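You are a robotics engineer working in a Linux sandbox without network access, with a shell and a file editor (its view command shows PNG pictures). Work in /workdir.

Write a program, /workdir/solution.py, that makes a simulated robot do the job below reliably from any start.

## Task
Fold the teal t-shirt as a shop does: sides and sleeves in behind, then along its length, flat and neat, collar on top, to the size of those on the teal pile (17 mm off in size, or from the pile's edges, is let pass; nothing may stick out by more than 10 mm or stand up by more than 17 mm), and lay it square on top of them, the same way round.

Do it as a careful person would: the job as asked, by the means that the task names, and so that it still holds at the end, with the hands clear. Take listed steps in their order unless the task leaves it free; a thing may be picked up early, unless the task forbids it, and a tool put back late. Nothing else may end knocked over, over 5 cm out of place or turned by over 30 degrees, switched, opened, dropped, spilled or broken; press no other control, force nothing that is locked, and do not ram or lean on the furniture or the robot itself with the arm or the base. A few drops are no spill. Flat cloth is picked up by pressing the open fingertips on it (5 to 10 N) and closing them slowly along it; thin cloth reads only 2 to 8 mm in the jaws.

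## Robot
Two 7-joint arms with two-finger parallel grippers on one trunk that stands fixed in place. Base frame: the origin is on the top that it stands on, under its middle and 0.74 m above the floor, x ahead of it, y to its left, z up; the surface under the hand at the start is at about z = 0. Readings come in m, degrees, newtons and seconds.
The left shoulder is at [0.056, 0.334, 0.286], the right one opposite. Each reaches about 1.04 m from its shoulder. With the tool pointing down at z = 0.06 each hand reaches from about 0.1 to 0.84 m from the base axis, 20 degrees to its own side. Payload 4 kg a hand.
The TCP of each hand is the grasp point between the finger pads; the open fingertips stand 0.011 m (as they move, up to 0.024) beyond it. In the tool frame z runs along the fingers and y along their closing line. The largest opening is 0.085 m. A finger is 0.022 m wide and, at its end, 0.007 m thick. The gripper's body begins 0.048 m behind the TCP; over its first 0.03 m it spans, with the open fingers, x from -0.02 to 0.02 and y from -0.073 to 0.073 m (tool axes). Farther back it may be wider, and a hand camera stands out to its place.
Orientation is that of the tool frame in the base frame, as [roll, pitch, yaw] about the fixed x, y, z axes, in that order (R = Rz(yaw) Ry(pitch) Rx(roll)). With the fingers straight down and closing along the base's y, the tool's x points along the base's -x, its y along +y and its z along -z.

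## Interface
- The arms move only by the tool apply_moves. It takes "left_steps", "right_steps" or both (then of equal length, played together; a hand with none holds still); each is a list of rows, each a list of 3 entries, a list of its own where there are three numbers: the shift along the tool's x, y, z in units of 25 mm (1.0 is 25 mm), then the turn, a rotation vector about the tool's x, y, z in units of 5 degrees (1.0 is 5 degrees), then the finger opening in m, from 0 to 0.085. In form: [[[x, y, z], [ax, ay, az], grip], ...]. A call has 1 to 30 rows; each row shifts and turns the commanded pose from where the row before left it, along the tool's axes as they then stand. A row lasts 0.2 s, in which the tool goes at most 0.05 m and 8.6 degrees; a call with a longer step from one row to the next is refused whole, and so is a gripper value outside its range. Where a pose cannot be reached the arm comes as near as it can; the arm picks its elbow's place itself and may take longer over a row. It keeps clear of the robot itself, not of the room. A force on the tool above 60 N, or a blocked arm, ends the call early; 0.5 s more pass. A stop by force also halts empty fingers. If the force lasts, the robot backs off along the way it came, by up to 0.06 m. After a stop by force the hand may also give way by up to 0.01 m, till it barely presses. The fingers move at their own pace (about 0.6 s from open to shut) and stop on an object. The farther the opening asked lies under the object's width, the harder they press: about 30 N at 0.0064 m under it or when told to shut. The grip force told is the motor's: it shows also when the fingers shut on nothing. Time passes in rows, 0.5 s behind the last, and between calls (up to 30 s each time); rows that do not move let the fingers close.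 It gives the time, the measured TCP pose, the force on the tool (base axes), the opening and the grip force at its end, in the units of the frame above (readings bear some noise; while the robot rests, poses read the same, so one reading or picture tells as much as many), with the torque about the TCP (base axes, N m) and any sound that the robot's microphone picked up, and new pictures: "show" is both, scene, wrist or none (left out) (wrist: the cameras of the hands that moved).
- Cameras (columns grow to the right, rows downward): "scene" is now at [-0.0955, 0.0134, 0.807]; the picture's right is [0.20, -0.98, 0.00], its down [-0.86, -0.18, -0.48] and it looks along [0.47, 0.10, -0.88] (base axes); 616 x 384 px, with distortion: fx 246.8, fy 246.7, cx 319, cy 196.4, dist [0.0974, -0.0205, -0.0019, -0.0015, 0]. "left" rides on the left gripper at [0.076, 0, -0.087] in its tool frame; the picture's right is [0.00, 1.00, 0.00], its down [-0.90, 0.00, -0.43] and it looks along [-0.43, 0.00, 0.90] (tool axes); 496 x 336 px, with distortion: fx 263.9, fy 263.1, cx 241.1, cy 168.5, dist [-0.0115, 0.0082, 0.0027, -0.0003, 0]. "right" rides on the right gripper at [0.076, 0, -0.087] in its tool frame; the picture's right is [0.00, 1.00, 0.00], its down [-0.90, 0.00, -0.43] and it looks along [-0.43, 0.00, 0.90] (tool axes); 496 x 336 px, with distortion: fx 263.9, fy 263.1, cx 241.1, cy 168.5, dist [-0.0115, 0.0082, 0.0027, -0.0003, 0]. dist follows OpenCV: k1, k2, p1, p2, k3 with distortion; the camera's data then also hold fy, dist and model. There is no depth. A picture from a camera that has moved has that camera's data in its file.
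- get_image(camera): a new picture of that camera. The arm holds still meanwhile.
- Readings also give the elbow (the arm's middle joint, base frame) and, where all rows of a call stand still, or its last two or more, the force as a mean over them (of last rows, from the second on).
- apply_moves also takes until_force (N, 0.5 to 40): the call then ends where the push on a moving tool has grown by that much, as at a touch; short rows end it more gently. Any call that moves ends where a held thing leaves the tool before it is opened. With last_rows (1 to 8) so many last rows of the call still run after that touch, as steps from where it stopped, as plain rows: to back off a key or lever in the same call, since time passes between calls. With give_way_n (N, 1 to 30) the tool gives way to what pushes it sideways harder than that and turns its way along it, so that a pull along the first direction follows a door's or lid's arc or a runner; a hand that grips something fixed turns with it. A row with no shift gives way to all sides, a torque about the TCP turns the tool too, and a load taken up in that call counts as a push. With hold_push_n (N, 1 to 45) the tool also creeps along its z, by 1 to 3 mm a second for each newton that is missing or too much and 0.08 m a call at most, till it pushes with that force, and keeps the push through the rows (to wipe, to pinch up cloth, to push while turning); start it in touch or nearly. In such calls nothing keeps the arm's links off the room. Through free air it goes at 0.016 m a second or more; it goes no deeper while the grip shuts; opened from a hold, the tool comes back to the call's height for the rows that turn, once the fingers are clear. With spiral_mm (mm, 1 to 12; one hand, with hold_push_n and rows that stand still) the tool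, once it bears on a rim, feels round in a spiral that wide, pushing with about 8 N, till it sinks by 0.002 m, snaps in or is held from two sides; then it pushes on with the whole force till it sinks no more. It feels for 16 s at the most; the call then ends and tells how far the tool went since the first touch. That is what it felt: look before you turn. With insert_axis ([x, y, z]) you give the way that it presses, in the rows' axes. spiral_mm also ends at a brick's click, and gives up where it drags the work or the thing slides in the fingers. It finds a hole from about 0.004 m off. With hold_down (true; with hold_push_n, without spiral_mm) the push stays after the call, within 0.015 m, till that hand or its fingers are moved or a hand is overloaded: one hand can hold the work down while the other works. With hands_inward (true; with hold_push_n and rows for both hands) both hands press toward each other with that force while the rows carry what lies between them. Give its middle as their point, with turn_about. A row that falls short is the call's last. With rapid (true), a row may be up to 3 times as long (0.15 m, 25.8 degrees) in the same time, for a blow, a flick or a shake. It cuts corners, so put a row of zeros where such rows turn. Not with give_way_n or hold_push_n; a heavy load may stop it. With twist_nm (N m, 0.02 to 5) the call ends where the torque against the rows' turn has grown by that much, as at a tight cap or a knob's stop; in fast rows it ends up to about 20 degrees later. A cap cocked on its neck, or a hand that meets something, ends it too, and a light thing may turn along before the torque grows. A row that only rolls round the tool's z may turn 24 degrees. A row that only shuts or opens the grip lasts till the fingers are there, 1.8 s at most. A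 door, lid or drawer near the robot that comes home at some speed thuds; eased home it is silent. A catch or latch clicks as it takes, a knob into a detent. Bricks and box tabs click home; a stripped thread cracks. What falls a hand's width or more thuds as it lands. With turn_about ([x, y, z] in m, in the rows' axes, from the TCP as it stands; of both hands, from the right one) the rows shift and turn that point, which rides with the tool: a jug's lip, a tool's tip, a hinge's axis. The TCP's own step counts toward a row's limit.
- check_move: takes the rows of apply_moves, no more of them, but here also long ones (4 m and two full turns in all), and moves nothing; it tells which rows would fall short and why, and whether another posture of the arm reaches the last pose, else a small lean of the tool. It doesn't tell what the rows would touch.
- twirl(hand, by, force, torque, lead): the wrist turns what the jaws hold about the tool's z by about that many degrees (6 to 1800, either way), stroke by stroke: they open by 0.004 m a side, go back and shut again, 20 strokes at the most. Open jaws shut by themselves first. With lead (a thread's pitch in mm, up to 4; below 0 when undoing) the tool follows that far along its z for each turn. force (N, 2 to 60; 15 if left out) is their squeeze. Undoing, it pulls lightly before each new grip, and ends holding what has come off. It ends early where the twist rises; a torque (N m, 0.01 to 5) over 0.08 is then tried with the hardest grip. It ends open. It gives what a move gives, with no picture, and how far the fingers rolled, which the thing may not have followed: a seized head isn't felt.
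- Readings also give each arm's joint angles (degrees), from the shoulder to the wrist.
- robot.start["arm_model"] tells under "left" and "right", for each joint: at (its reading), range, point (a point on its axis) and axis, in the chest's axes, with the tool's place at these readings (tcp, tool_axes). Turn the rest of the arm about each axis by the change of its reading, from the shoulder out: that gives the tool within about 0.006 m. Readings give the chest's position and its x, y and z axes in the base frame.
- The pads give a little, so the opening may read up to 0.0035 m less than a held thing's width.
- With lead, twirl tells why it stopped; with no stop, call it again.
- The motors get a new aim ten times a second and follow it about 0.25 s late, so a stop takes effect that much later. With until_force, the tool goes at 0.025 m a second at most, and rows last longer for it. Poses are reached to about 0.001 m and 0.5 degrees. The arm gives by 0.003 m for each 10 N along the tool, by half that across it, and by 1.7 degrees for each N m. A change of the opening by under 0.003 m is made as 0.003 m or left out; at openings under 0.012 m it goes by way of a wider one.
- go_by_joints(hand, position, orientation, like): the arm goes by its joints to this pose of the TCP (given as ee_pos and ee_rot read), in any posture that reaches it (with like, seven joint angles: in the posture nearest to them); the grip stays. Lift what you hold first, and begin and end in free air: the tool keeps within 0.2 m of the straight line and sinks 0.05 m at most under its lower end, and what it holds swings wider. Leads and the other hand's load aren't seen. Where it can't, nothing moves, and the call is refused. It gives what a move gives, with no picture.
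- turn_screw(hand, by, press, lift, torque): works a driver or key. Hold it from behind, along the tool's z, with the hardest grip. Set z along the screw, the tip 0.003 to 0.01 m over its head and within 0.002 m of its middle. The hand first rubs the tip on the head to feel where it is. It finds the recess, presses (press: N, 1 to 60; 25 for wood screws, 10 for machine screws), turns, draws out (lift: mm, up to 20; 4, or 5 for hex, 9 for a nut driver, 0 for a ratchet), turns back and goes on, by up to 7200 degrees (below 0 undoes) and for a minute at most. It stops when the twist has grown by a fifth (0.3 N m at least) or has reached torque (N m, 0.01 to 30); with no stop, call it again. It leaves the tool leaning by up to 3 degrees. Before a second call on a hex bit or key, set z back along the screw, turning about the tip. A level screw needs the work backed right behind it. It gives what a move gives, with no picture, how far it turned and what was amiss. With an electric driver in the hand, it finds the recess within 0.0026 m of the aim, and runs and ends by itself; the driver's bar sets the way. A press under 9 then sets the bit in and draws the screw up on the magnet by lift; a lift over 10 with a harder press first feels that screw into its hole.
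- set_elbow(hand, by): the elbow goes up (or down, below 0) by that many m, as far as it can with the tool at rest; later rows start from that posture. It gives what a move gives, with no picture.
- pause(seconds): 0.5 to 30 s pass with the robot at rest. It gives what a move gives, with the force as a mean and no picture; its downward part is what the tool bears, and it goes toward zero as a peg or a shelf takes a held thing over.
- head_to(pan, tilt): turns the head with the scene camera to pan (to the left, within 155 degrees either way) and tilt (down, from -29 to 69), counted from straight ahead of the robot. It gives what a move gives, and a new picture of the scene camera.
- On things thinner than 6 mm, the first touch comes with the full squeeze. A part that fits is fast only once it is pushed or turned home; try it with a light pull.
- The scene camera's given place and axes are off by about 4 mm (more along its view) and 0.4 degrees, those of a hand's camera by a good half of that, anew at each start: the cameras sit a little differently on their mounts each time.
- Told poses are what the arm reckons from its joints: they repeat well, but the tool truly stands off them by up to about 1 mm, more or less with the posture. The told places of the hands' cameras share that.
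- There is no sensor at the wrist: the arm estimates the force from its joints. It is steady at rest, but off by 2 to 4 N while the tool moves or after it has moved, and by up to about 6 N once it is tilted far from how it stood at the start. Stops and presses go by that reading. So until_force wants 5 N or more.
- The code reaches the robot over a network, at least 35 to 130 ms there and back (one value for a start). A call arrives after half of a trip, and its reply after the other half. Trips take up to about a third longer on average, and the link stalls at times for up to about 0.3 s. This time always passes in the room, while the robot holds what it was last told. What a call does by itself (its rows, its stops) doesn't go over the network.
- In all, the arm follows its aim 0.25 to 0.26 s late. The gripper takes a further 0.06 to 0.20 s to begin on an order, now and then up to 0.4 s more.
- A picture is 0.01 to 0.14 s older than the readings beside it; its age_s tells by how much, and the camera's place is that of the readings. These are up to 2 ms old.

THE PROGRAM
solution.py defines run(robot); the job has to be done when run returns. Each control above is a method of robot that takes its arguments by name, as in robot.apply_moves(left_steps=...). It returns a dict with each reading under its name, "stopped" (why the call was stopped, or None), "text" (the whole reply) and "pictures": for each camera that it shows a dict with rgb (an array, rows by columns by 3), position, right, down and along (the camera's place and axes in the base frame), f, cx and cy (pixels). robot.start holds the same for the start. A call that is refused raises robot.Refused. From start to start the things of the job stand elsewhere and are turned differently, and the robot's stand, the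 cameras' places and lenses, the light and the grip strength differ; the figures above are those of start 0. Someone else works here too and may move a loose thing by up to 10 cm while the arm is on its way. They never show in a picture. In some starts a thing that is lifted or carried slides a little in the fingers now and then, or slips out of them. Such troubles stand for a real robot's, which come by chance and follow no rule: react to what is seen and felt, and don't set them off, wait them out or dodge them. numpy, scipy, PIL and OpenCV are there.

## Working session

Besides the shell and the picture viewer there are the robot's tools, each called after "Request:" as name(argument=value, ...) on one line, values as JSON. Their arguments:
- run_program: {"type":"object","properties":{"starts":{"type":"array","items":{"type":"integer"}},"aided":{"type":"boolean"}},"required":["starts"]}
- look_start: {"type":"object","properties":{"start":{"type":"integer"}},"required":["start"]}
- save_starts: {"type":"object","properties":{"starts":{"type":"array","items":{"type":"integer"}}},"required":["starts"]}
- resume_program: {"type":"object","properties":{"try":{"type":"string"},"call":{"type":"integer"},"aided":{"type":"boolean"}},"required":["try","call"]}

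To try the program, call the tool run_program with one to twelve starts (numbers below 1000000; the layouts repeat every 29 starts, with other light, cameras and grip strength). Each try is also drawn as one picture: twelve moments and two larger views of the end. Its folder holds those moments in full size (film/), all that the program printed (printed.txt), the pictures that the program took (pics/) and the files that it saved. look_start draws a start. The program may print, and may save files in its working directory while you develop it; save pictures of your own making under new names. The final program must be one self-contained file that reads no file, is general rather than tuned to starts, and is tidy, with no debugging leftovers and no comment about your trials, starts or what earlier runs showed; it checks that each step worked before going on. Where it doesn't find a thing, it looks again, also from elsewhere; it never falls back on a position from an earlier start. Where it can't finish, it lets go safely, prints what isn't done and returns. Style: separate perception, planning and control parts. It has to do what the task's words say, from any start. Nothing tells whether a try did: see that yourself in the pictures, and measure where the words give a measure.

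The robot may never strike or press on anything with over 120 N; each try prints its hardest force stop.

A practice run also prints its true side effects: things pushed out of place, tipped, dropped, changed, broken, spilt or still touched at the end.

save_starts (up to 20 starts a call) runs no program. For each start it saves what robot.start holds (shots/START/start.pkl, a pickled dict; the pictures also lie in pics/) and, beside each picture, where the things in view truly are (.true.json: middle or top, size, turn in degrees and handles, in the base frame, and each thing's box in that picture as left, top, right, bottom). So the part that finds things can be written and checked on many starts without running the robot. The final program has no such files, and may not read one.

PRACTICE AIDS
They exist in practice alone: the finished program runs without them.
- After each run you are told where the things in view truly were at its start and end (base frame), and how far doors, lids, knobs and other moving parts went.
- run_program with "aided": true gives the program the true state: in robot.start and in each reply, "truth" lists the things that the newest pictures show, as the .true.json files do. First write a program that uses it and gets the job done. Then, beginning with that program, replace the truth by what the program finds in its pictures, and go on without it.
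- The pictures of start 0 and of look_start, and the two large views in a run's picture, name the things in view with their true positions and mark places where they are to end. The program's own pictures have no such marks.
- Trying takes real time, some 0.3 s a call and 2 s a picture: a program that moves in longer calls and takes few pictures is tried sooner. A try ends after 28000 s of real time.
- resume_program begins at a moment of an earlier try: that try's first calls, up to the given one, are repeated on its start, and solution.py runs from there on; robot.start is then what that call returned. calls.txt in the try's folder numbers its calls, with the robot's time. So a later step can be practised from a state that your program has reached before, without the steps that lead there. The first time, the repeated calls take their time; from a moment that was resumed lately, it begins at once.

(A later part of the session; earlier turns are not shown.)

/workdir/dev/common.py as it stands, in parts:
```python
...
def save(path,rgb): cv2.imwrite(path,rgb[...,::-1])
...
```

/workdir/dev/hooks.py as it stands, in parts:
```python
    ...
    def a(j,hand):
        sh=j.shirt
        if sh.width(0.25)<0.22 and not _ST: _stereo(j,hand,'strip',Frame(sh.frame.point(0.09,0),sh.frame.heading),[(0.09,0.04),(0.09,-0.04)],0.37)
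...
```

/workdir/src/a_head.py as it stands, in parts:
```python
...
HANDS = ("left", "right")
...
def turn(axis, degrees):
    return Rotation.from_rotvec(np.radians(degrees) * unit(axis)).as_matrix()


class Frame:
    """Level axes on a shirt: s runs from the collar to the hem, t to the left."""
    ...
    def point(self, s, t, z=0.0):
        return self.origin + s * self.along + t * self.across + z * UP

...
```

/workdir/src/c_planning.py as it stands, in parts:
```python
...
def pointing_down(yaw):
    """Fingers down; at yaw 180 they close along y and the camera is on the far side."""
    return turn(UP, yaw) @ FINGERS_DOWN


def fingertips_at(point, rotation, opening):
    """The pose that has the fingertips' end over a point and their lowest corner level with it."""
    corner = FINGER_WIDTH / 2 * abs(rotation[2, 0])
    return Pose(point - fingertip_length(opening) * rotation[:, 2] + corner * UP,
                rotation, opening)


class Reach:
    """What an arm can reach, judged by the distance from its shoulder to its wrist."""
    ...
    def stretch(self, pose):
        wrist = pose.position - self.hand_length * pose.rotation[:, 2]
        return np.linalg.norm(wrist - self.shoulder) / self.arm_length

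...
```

Request:
resume_program(try="025_start48", call=42, aided=true)

```text
start 48: the program ran to its end; ended at 245 s after 79 calls; force stops 0; side effects: none; picture: runs/027_start48/film.png
truly, at the start (base frame, m): teal t-shirt middle [0.332, 0.0, 0.002], its own corners (two of the hem, then the upper outer ends) [[0.57, -0.158, 0.002], [0.557, 0.175, 0.002], [0.208, 0.247, 0.003], [0.227, -0.257, 0.003]], the middle of its top edge [0.129, -0.008, 0.002], 100% lying open; dye lot cards box middle [0.565, 0.385, 0.03], turned -90.0 degrees; folded teal t-shirt middle [0.363, -0.4, 0.031], turned 92.0 degrees; purple shade leaf middle [0.386, 0.495, 0.016], turned -91.0 degrees; folded teal t-shirt middle [0.352, -0.405, 0.01], turned 90.0 degrees; orange shade leaf middle [0.312, 0.495, 0.016], turned -89.0 degrees; leaf rest middle [0.275, 0.495, 0.007], turned -90.0 degrees; blue shade leaf middle [0.238, 0.495, 0.016], turned -93.0 degrees
truly, at the end (base frame, m): teal t-shirt middle [0.369, -0.395, 0.054], its own corners (two of the hem, then the upper outer ends) [[0.292, -0.446, 0.052], [0.3, -0.363, 0.05], [0.338, -0.385, 0.061], [0.313, -0.356, 0.06]], the middle of its top edge [0.245, -0.402, 0.04], 29% lying open; folded teal t-shirt middle [0.352, -0.405, 0.01], turned 90.0 degrees; dye lot cards box middle [0.565, 0.385, 0.03], turned -90.0 degrees; purple shade leaf middle [0.386, 0.495, 0.016], turned -91.0 degrees; orange shade leaf middle [0.312, 0.495, 0.016], turned -89.0 degrees; leaf rest middle [0.275, 0.495, 0.007], turned -90.0 degrees; blue shade leaf middle [0.238, 0.495, 0.016], turned -93.0 degrees; yellow shade leaf middle [0.164, 0.495, 0.016], turned -88.0 degrees
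start [([0.37, -0.397, 0.056], None), ([0.363, -0.4, 0.031], 92.0), ([0.352, -0.405, 0.01], 90.0)]
0 z 0.0495 [2.6, -0.3, 3.6] stopped in row 10 (right hand)
1 z 0.0478 [0.4, -2.1, 5.3] stopped in row 10 (right hand)
2 z 0.0494 [1.1, -3.9, 4.7] stopped in row 10 (right hand)
 [([0.369, -0.396, 0.055], None), ([0.363, -0.4, 0.031], 92.0), ([0.352, -0.405, 0.01], 90.0)]
3 z 0.0491 [2.3, -2.7, 4.7] stopped in row 10 (right hand)
4 z 0.0493 [2.2, -3.0, 4.3] stopped in row 10 (right hand)
5 z 0.0493 [0.7, -1.6, 4.3] stopped in row 10 (right hand)
6 z 0.0495 [1.7, -3.0, 3.9] stopped in row 10 (right hand)
 [([0.368, -0.396, 0.055], None), ([0.363, -0.4, 0.031], 92.0), ([0.352, -0.405, 0.01], 90.0)]
7 z 0.0501 [1.6, -2.8, 3.8] stopped in row 10 (right hand)
8 z 0.0501 [1.2, -2.3, 4.6] stopped in row 10 (right hand)
9 z 0.0498 [0.7, -1.9, 4.2] stopped in row 10 (right hand)
10 z 0.0500 [3.7, -1.6, 4.8] stopped in row 10 (right hand)
 [([0.369, -0.396, 0.055], None), ([0.363, -0.4, 0.031], 92.0), ([0.352, -0.405, 0.01], 90.0)]
11 z 0.0499 [1.2, -1.8, 4.4] stopped in row 10 (right hand)
12 z 0.0495 [1.4, -2.3, 4.4] stopped in row 10 (right hand)
13 z 0.0500 [2.4, -1.5, 4.0] stopped in row 10 (right hand)
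14 z 0.0492 [2.1, -1.2, 4.7] stopped in row 10 (right hand)
 [([0.369, -0.396, 0.055], None), ([0.363, -0.4, 0.031], 92.0), ([0.352, -0.405, 0.01], 90.0)]
15 z 0.0496 [2.4, -2.6, 3.6] stopped in row 10 (right hand)
16 z 0.0472 [2.3, -3.0, 3.8] stopped in row 10 (right hand)
17 z 0.0459 [-0.2, -0.9, 3.4] stopped in row 11 (right hand)
18 z 0.0505 [1.6, -1.1, 4.2] stopped in row 10 (right hand)
 [([0.37, -0.395, 0.054], None), ([0.363, -0.4, 0.031], 92.0), ([0.352, -0.405, 0.01], 90.0)]
19 z 0.0528 [0.8, -2.9, 4.6] stopped in row 9 (right hand):
20 z 0.0524 [1.6, -1.1, 4.3] stopped in row 9 (right hand):
21 z 0.0527 [2.5, -2.5, 4.4] stopped in row 9 (right hand):
22 z 0.0525 [1.9, -3.7, 4.4] stopped in row 10 (right hand)
 [([0.369, -0.395, 0.054], None), ([0.363, -0.4, 0.031], 92.0), ([0.352, -0.405, 0.01], 90.0)]
23 z 0.0516 [2.0, -2.6, 5.2] stopped in row 10 (right hand)
```

```bash
cd /workdir && grep -o "'top_z': [0-9.]*" runs/027_start48/log.txt | tr '\n' ' '; grep "^#" runs/027_start48/log.txt | sed -n '1,6p;$p' | cut -c1-100; python3 -c "
from PIL import Image
import glob
fs=[sorted(glob.glob(f'runs/025_start{s}/pics/*_left.png'))[-1] for s in (49,38,57)]+[sorted(glob.glob('runs/025_start56/pics/*_right.png'))[-2],'runs/025_start56/film/07_107s.png' if 0 else sorted(glob.glob('runs/025_start56/film/*'))[7],sorted(glob.glob('runs/025_start56/pics/*_left.png'))[-1]]
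W=Image.new('RGB',(1488,672))
for i,f in enumerate(fs): W.paste(Image.open(f).resize((496,336)),(496*(i%3),336*(i//3)))
W.save('viz/a.png')"; grep -v TRUE runs/025_start49/log.txt | tail -8 | cut -c1-150;  grep -v TRUE runs/025_start56/log.txt | grep -A2 "fold_onto_pile" | cut -c1-150
```

```text
'top_z': 0.079 'top_z': 0.078 'top_z': 0.078 'top_z': 0.077 'top_z': 0.077 'top_z': 0.076 'top_z': 0.074 #1 get_image show 
#2 [307] t=126.3 apply_moves follow stop=None
#3 [316] t=128.9 apply_moves  stop=stopped in row 10 (right hand): the force on the tool changed by 
#4 [319] t=129.7 apply_moves follow stop=None
#5 [320] t=131.2 apply_moves follow stop=None
#6 [329] t=133.8 apply_moves  stop=stopped in row 10 (right hand): the force on the tool changed by 
#79 get_image show 
     r p=[0.5547, -0.4151, 0.3145] F=[-1.5, 2.7, -1.9] gap=0.0851 j=[-42, 42, -71, 69, 40, 93, -20]
#6 get_image measure_pile/view_from/picture 
#7 [27] t=26.8 apply_moves measure_pile/follow stop=None
     r p=[0.4197, -0.3297, 0.2585] F=[-0.9, 1.9, -0.6] gap=0.0851 j=[-55, 30, -81, 104, 32, 74, -35]
PILE [ 0.4999 -0.4131  0.    ] -5.1 0.224 x 0.185 top 0.043
#8 [30] t=29.9 apply_moves measure_shirt/view_from/follow stop=None
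     l p=[0.55, 0.0116, 0.3128] F=[-0.1, -0.2, -0.5] gap=0.0851 j=[9, 38, -59, 72, 50, 78, -67]
#9 get_image measure_shirt/view_from/picture 
#33 [267] t=90.5 apply_moves fold_onto_pile/drape/follow stop=None
     l p=[0.2916, 0.0931, 0.119] F=[4.8, 16.7, 0.4] gap=0.0603 j=[-27, 42, -75, 136, 59, 24, 1]
     r p=[0.2865, 0.0012, 0.117] F=[-5.9, -14.9, 3.4] gap=0.0597 j=[48, 27, -10, 112, 5, 39, -151]
#34 [277] t=93.6 apply_moves fold_onto_pile/drape/follow stop=None
     l p=[0.2913, 0.0951, 0.0227] F=[0.1, -1.0, 3.4] gap=0.0603 j=[-46, 87, -38, 136, 96, -17, 30]
     r p=[0.2917, 0.0115, 0.0246] F=[-0.1, 0.2, 0.6] gap=0.06 j=[53, 40, -5, 110, 8, 32, -155]
#35 [438] t=105.8 apply_moves fold_onto_pile/drape/pinch stop=None
     l p=[0.2895, 0.0759, 0.0219] F=[-2.0, 2.3, 16.2] gap=0.0081 j=[-43, 89, -39, 136, 83, -18, 42]
     r p=[0.2926, 0.0123, 0.0284] F=[-1.6, 0.6, 9.3] gap=0.0081 j=[53, 40, -5, 111, 8, 32, -154]
#36 [498] t=111.2 apply_moves fold_onto_pile/drape/follow stop=None
     l p=[0.16, -0.3137, 0.2936] F=[-1.2, -2.3, 1.2] gap=0.0072 j=[52, 28, -39, 96, 39, 20, -26]
     r p=[0.1652, -0.3973, 0.2992] F=[-1.3, 3.6, -0.9] gap=0.0075 j=[33, -36, 26, 127, 15, 86, -98]
#37 [548] t=115.4 apply_moves fold_onto_pile/drape/follow stop=None
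     l p=[0.3764, -0.2964, 0.0845] F=[-2.7, -4.3, 2.8] gap=0.0072 j=[17, 75, -66, 82, 46, 23, 5]
     r p=[0.3819, -0.3825, 0.0842] F=[-2.2, 2.7, 0.3] gap=0.0072 j=[24, 43, 46, 109, -25, 62, -51]
#38 [563] t=117.8 apply_moves fold_onto_pile/drape/follow stop=None
     l p=[0.3999, -0.2946, 0.2225] F=[-0.8, 0.8, 0.3] gap=0.0304 j=[20, 54, -62, 84, 52, 27, -4]
     r p=[0.4048, -0.3839, 0.2243] F=[-0.5, 0.1, -0.2] gap=0.0304 j=[37, 16, 58, 112, -16, 61, -59]
#39 [567] t=121.6 apply_moves fold_onto_pile/follow stop=None
     l p=[0.4217, 0.3308, 0.2606] F=[-0.7, -0.2, 0.7] gap=0.0853 j=[-55, 41, -93, 103, 41, 82, 44]
#40 [570] t=124.6 apply_moves measure_stack/view_from/follow stop=None
```

View /workdir/viz/a.png

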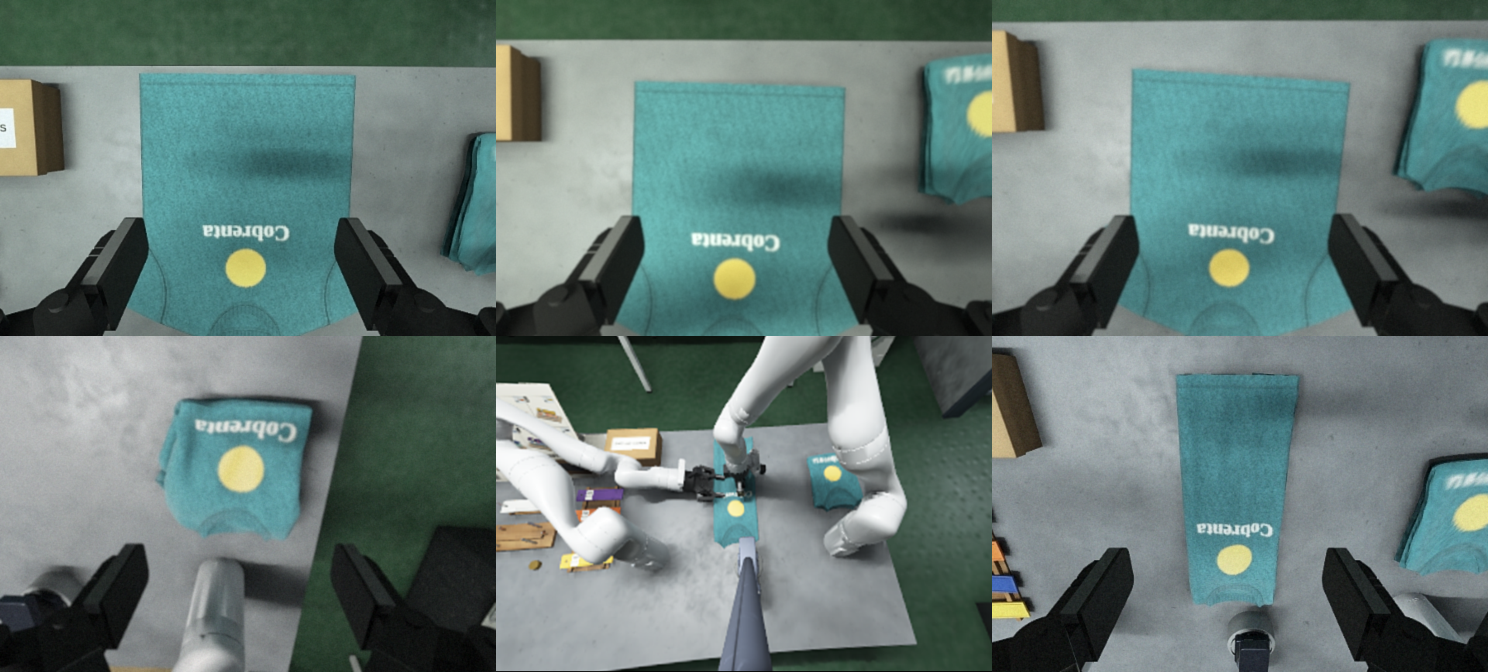

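```bash
cd /workdir && cat > dev/geo.py <<'E'
import sys,pickle,json; sys.path.insert(0,'/workdir/dev')
exec(''.join(open('/workdir/src/'+f).read() for f in('a_head.py','b_perception.py','c_planning.py','d_control.py')))
def layout(l):
    d=pickle.load(open(f'/workdir/shots/{l}/start.pkl','rb')); th=json.load(open(f'/workdir/shots/{l}/pics/000_scene.true.json'))['things']
    pl=max([x for x in th if x['name'].startswith('folded')],key=lambda x:x['centre'][2]); sh=[x for x in th if x['name']=='teal t-shirt'][0]
    a=np.array(sh['own_corners']); w=a[1]-a[0]; hd=np.degrees(np.arctan2(-w[0],w[1]))
    return d,Frame(sh['neck'],hd),Frame(pl['centre'],pl['yaw']-90)
if __name__=='__main__':
  d,_,_=layout(0); print(d['arm_model']['left']['range']); r=Reach(d,'left'); print(r.shoulder,r.hand_length,r.arm_length)
  for l in range(29):
    d,S,Pf=layout(l); R={h:Reach(d,h) for h in HANDS}
    def st(h,fr,s,t,z,lean,pitch=0):
        side=1 if h=='left' else -1
        rot=turn(fr.across,pitch)@turn(fr.along,-side*lean)@pointing_down(fr.heading+90)
        return R[h].stretch(fingertips_at(fr.point(s,t,z),rot,0))
    print('%2d'%l,'pinch L',' '.join('%.2f'%min(st('left',S,0.225,0.035,z,a) for z in(0,0.1)) for a in(15,30,45,60)),'R',' '.join('%.2f'%min(st('right',S,0.225,-0.035,z,a) for z in (0,0.1)) for a in(0,15,30)),
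      '| end L',' '.join('%.2f'%st('left',Pf,0.08,0.035,0.062,a,20) for a in(15,30,45,60)),'R %.2f'%st('right',Pf,0.08,-0.035,0.062,0,20),'| top L',' '.join('%.2f'%st('left',Pf,-0.13,0.035,0.28,a) for a in(15,30,45,60)),'R',' '.join('%.2f'%st('right',Pf,-0.13,-0.035,0.25,a) for a in(0,30)))
E
python3 dev/geo.py
```

```text
[[-175.0, 175.0], [-126.0, 126.0], [-175.0, 175.0], [2.0, 145.0], [-175.0, 175.0], [-117.0, 117.0], [-175.0, 175.0]]
[0.05606672 0.3335888  0.2859    ] 0.30950042003202516 0.7352857062755386
 0 pinch L 0.52 0.48 0.47 0.47 R 0.66 0.58 0.52 | end L 1.19 1.12 1.05 0.99 R 0.91 | top L 0.97 0.88 0.79 0.71 R 0.61 0.61
 1 pinch L 0.55 0.50 0.49 0.48 R 0.68 0.61 0.55 | end L 1.04 0.95 0.86 0.79 R 0.71 | top L 0.92 0.81 0.70 0.60 R 0.49 0.53
 2 pinch L 0.56 0.50 0.47 0.45 R 0.64 0.58 0.54 | end L 1.14 1.05 0.98 0.91 R 0.88 | top L 0.96 0.86 0.76 0.67 R 0.59 0.62
 3 pinch L 0.59 0.54 0.53 0.52 R 0.63 0.56 0.50 | end L 1.22 1.14 1.05 0.99 R 0.90 | top L 1.05 0.95 0.85 0.76 R 0.62 0.68
 4 pinch L 0.55 0.50 0.48 0.48 R 0.69 0.62 0.57 | end L 1.13 1.03 0.95 0.88 R 0.90 | top L 0.99 0.88 0.77 0.68 R 0.61 0.67
 5 pinch L 0.57 0.53 0.51 0.50 R 0.64 0.57 0.51 | end L 1.26 1.20 1.14 1.10 R 0.83 | top L 0.98 0.91 0.84 0.78 R 0.56 0.53
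 6 pinch L 0.55 0.50 0.48 0.47 R 0.64 0.57 0.51 | end L 1.05 0.95 0.86 0.79 R 0.72 | top L 0.96 0.84 0.73 0.63 R 0.50 0.57
 7 pinch L 0.43 0.39 0.38 0.38 R 0.68 0.60 0.54 | end L 0.89 0.79 0.69 0.62 R 0.60 | top L 0.85 0.73 0.62 0.51 R 0.43 0.46
 8 pinch L 0.55 0.53 0.54 0.55 R 0.75 0.67 0.60 | end L 1.01 0.92 0.84 0.77 R 0.89 | top L 0.88 0.77 0.66 0.57 R 0.60 0.62
 9 pinch L 0.68 0.62 0.58 0.55 R 0.56 0.51 0.49 | end L 1.33 1.24 1.15 1.08 R 0.99 | top L 1.17 1.07 0.96 0.88 R 0.71 0.81
10 pinch L 0.57 0.50 0.46 0.43 R 0.56 0.50 0.47 | end L 1.09 0.99 0.89 0.81 R 0.83 | top L 1.09 0.97 0.86 0.76 R 0.62 0.74
11 pinch L 0.62 0.56 0.52 0.50 R 0.60 0.54 0.51 | end L 1.08 0.97 0.87 0.80 R 0.79 | top L 1.07 0.95 0.84 0.74 R 0.58 0.70
12 pinch L 0.55 0.50 0.47 0.46 R 0.64 0.57 0.53 | end L 1.04 0.94 0.84 0.77 R 0.76 | top L 0.98 0.86 0.75 0.65 R 0.53 0.61
13 pinch L 0.52 0.46 0.44 0.43 R 0.61 0.54 0.48 | end L 0.97 0.86 0.76 0.69 R 0.68 | top L 0.98 0.86 0.75 0.64 R 0.50 0.59
14 pinch L 0.61 0.58 0.58 0.58 R 0.73 0.66 0.60 | end L 1.23 1.16 1.09 1.04 R 0.88 | top L 0.98 0.89 0.81 0.74 R 0.59 0.58
15 pinch L 0.41 0.38 0.38 0.39 R 0.66 0.57 0.49 | end L 1.01 0.93 0.86 0.80 R 0.75 | top L 0.85 0.74 0.64 0.55 R 0.50 0.49
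16 pinch L 0.57 0.50 0.46 0.43 R 0.55 0.50 0.46 | end L 1.05 0.94 0.85 0.77 R 0.71 | top L 1.05 0.93 0.82 0.72 R 0.53 0.65
17 pinch L 0.56 0.51 0.49 0.48 R 0.60 0.52 0.47 | end L 1.18 1.10 1.03 0.97 R 0.87 | top L 0.99 0.89 0.79 0.71 R 0.58 0.61
18 pinch L 0.57 0.53 0.52 0.51 R 0.63 0.56 0.50 | end L 1.16 1.08 1.01 0.95 R 0.73 | top L 0.96 0.86 0.77 0.68 R 0.49 0.52
19 pinch L 0.49 0.43 0.40 0.38 R 0.58 0.50 0.45 | end L 1.07 0.97 0.88 0.81 R 0.70 | top L 0.97 0.86 0.75 0.65 R 0.49 0.57
20 pinch L 0.66 0.62 0.60 0.59 R 0.72 0.66 0.62 | end L 1.24 1.15 1.08 1.01 R 0.88 | top L 1.04 0.94 0.84 0.76 R 0.60 0.64
21 pinch L 0.51 0.45 0.41 0.39 R 0.57 0.50 0.45 | end L 1.19 1.10 1.02 0.96 R 0.85 | top L 1.00 0.90 0.80 0.72 R 0.58 0.62
22 pinch L 0.56 0.51 0.48 0.47 R 0.60 0.53 0.48 | end L 1.23 1.16 1.10 1.05 R 0.84 | top L 0.97 0.89 0.81 0.74 R 0.57 0.55
23 pinch L 0.49 0.46 0.45 0.45 R 0.66 0.58 0.51 | end L 1.04 0.96 0.87 0.81 R 0.75 | top L 0.90 0.79 0.69 0.59 R 0.50 0.53
24 pinch L 0.55 0.49 0.47 0.45 R 0.60 0.53 0.47 | end L 1.11 1.01 0.92 0.85 R 0.82 | top L 1.02 0.91 0.80 0.70 R 0.57 0.66
25 pinch L 0.56 0.50 0.47 0.45 R 0.65 0.59 0.55 | end L 1.06 0.96 0.87 0.79 R 0.80 | top L 0.98 0.86 0.75 0.65 R 0.55 0.63
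26 pinch L 0.50 0.44 0.40 0.38 R 0.56 0.49 0.44 | end L 1.20 1.11 1.03 0.97 R 0.89 | top L 1.04 0.93 0.83 0.74 R 0.61 0.67
27 pinch L 0.40 0.34 0.32 0.32 R 0.56 0.47 0.39 | end L 0.94 0.84 0.75 0.68 R 0.59 | top L 0.90 0.79 0.67 0.57 R 0.43 0.49
28 pinch L 0.62 0.57 0.54 0.53 R 0.60 0.54 0.50 | end L 1.29 1.21 1.14 1.08 R 0.97 | top L 1.06 0.97 0.88 0.81 R 0.66 0.70
```

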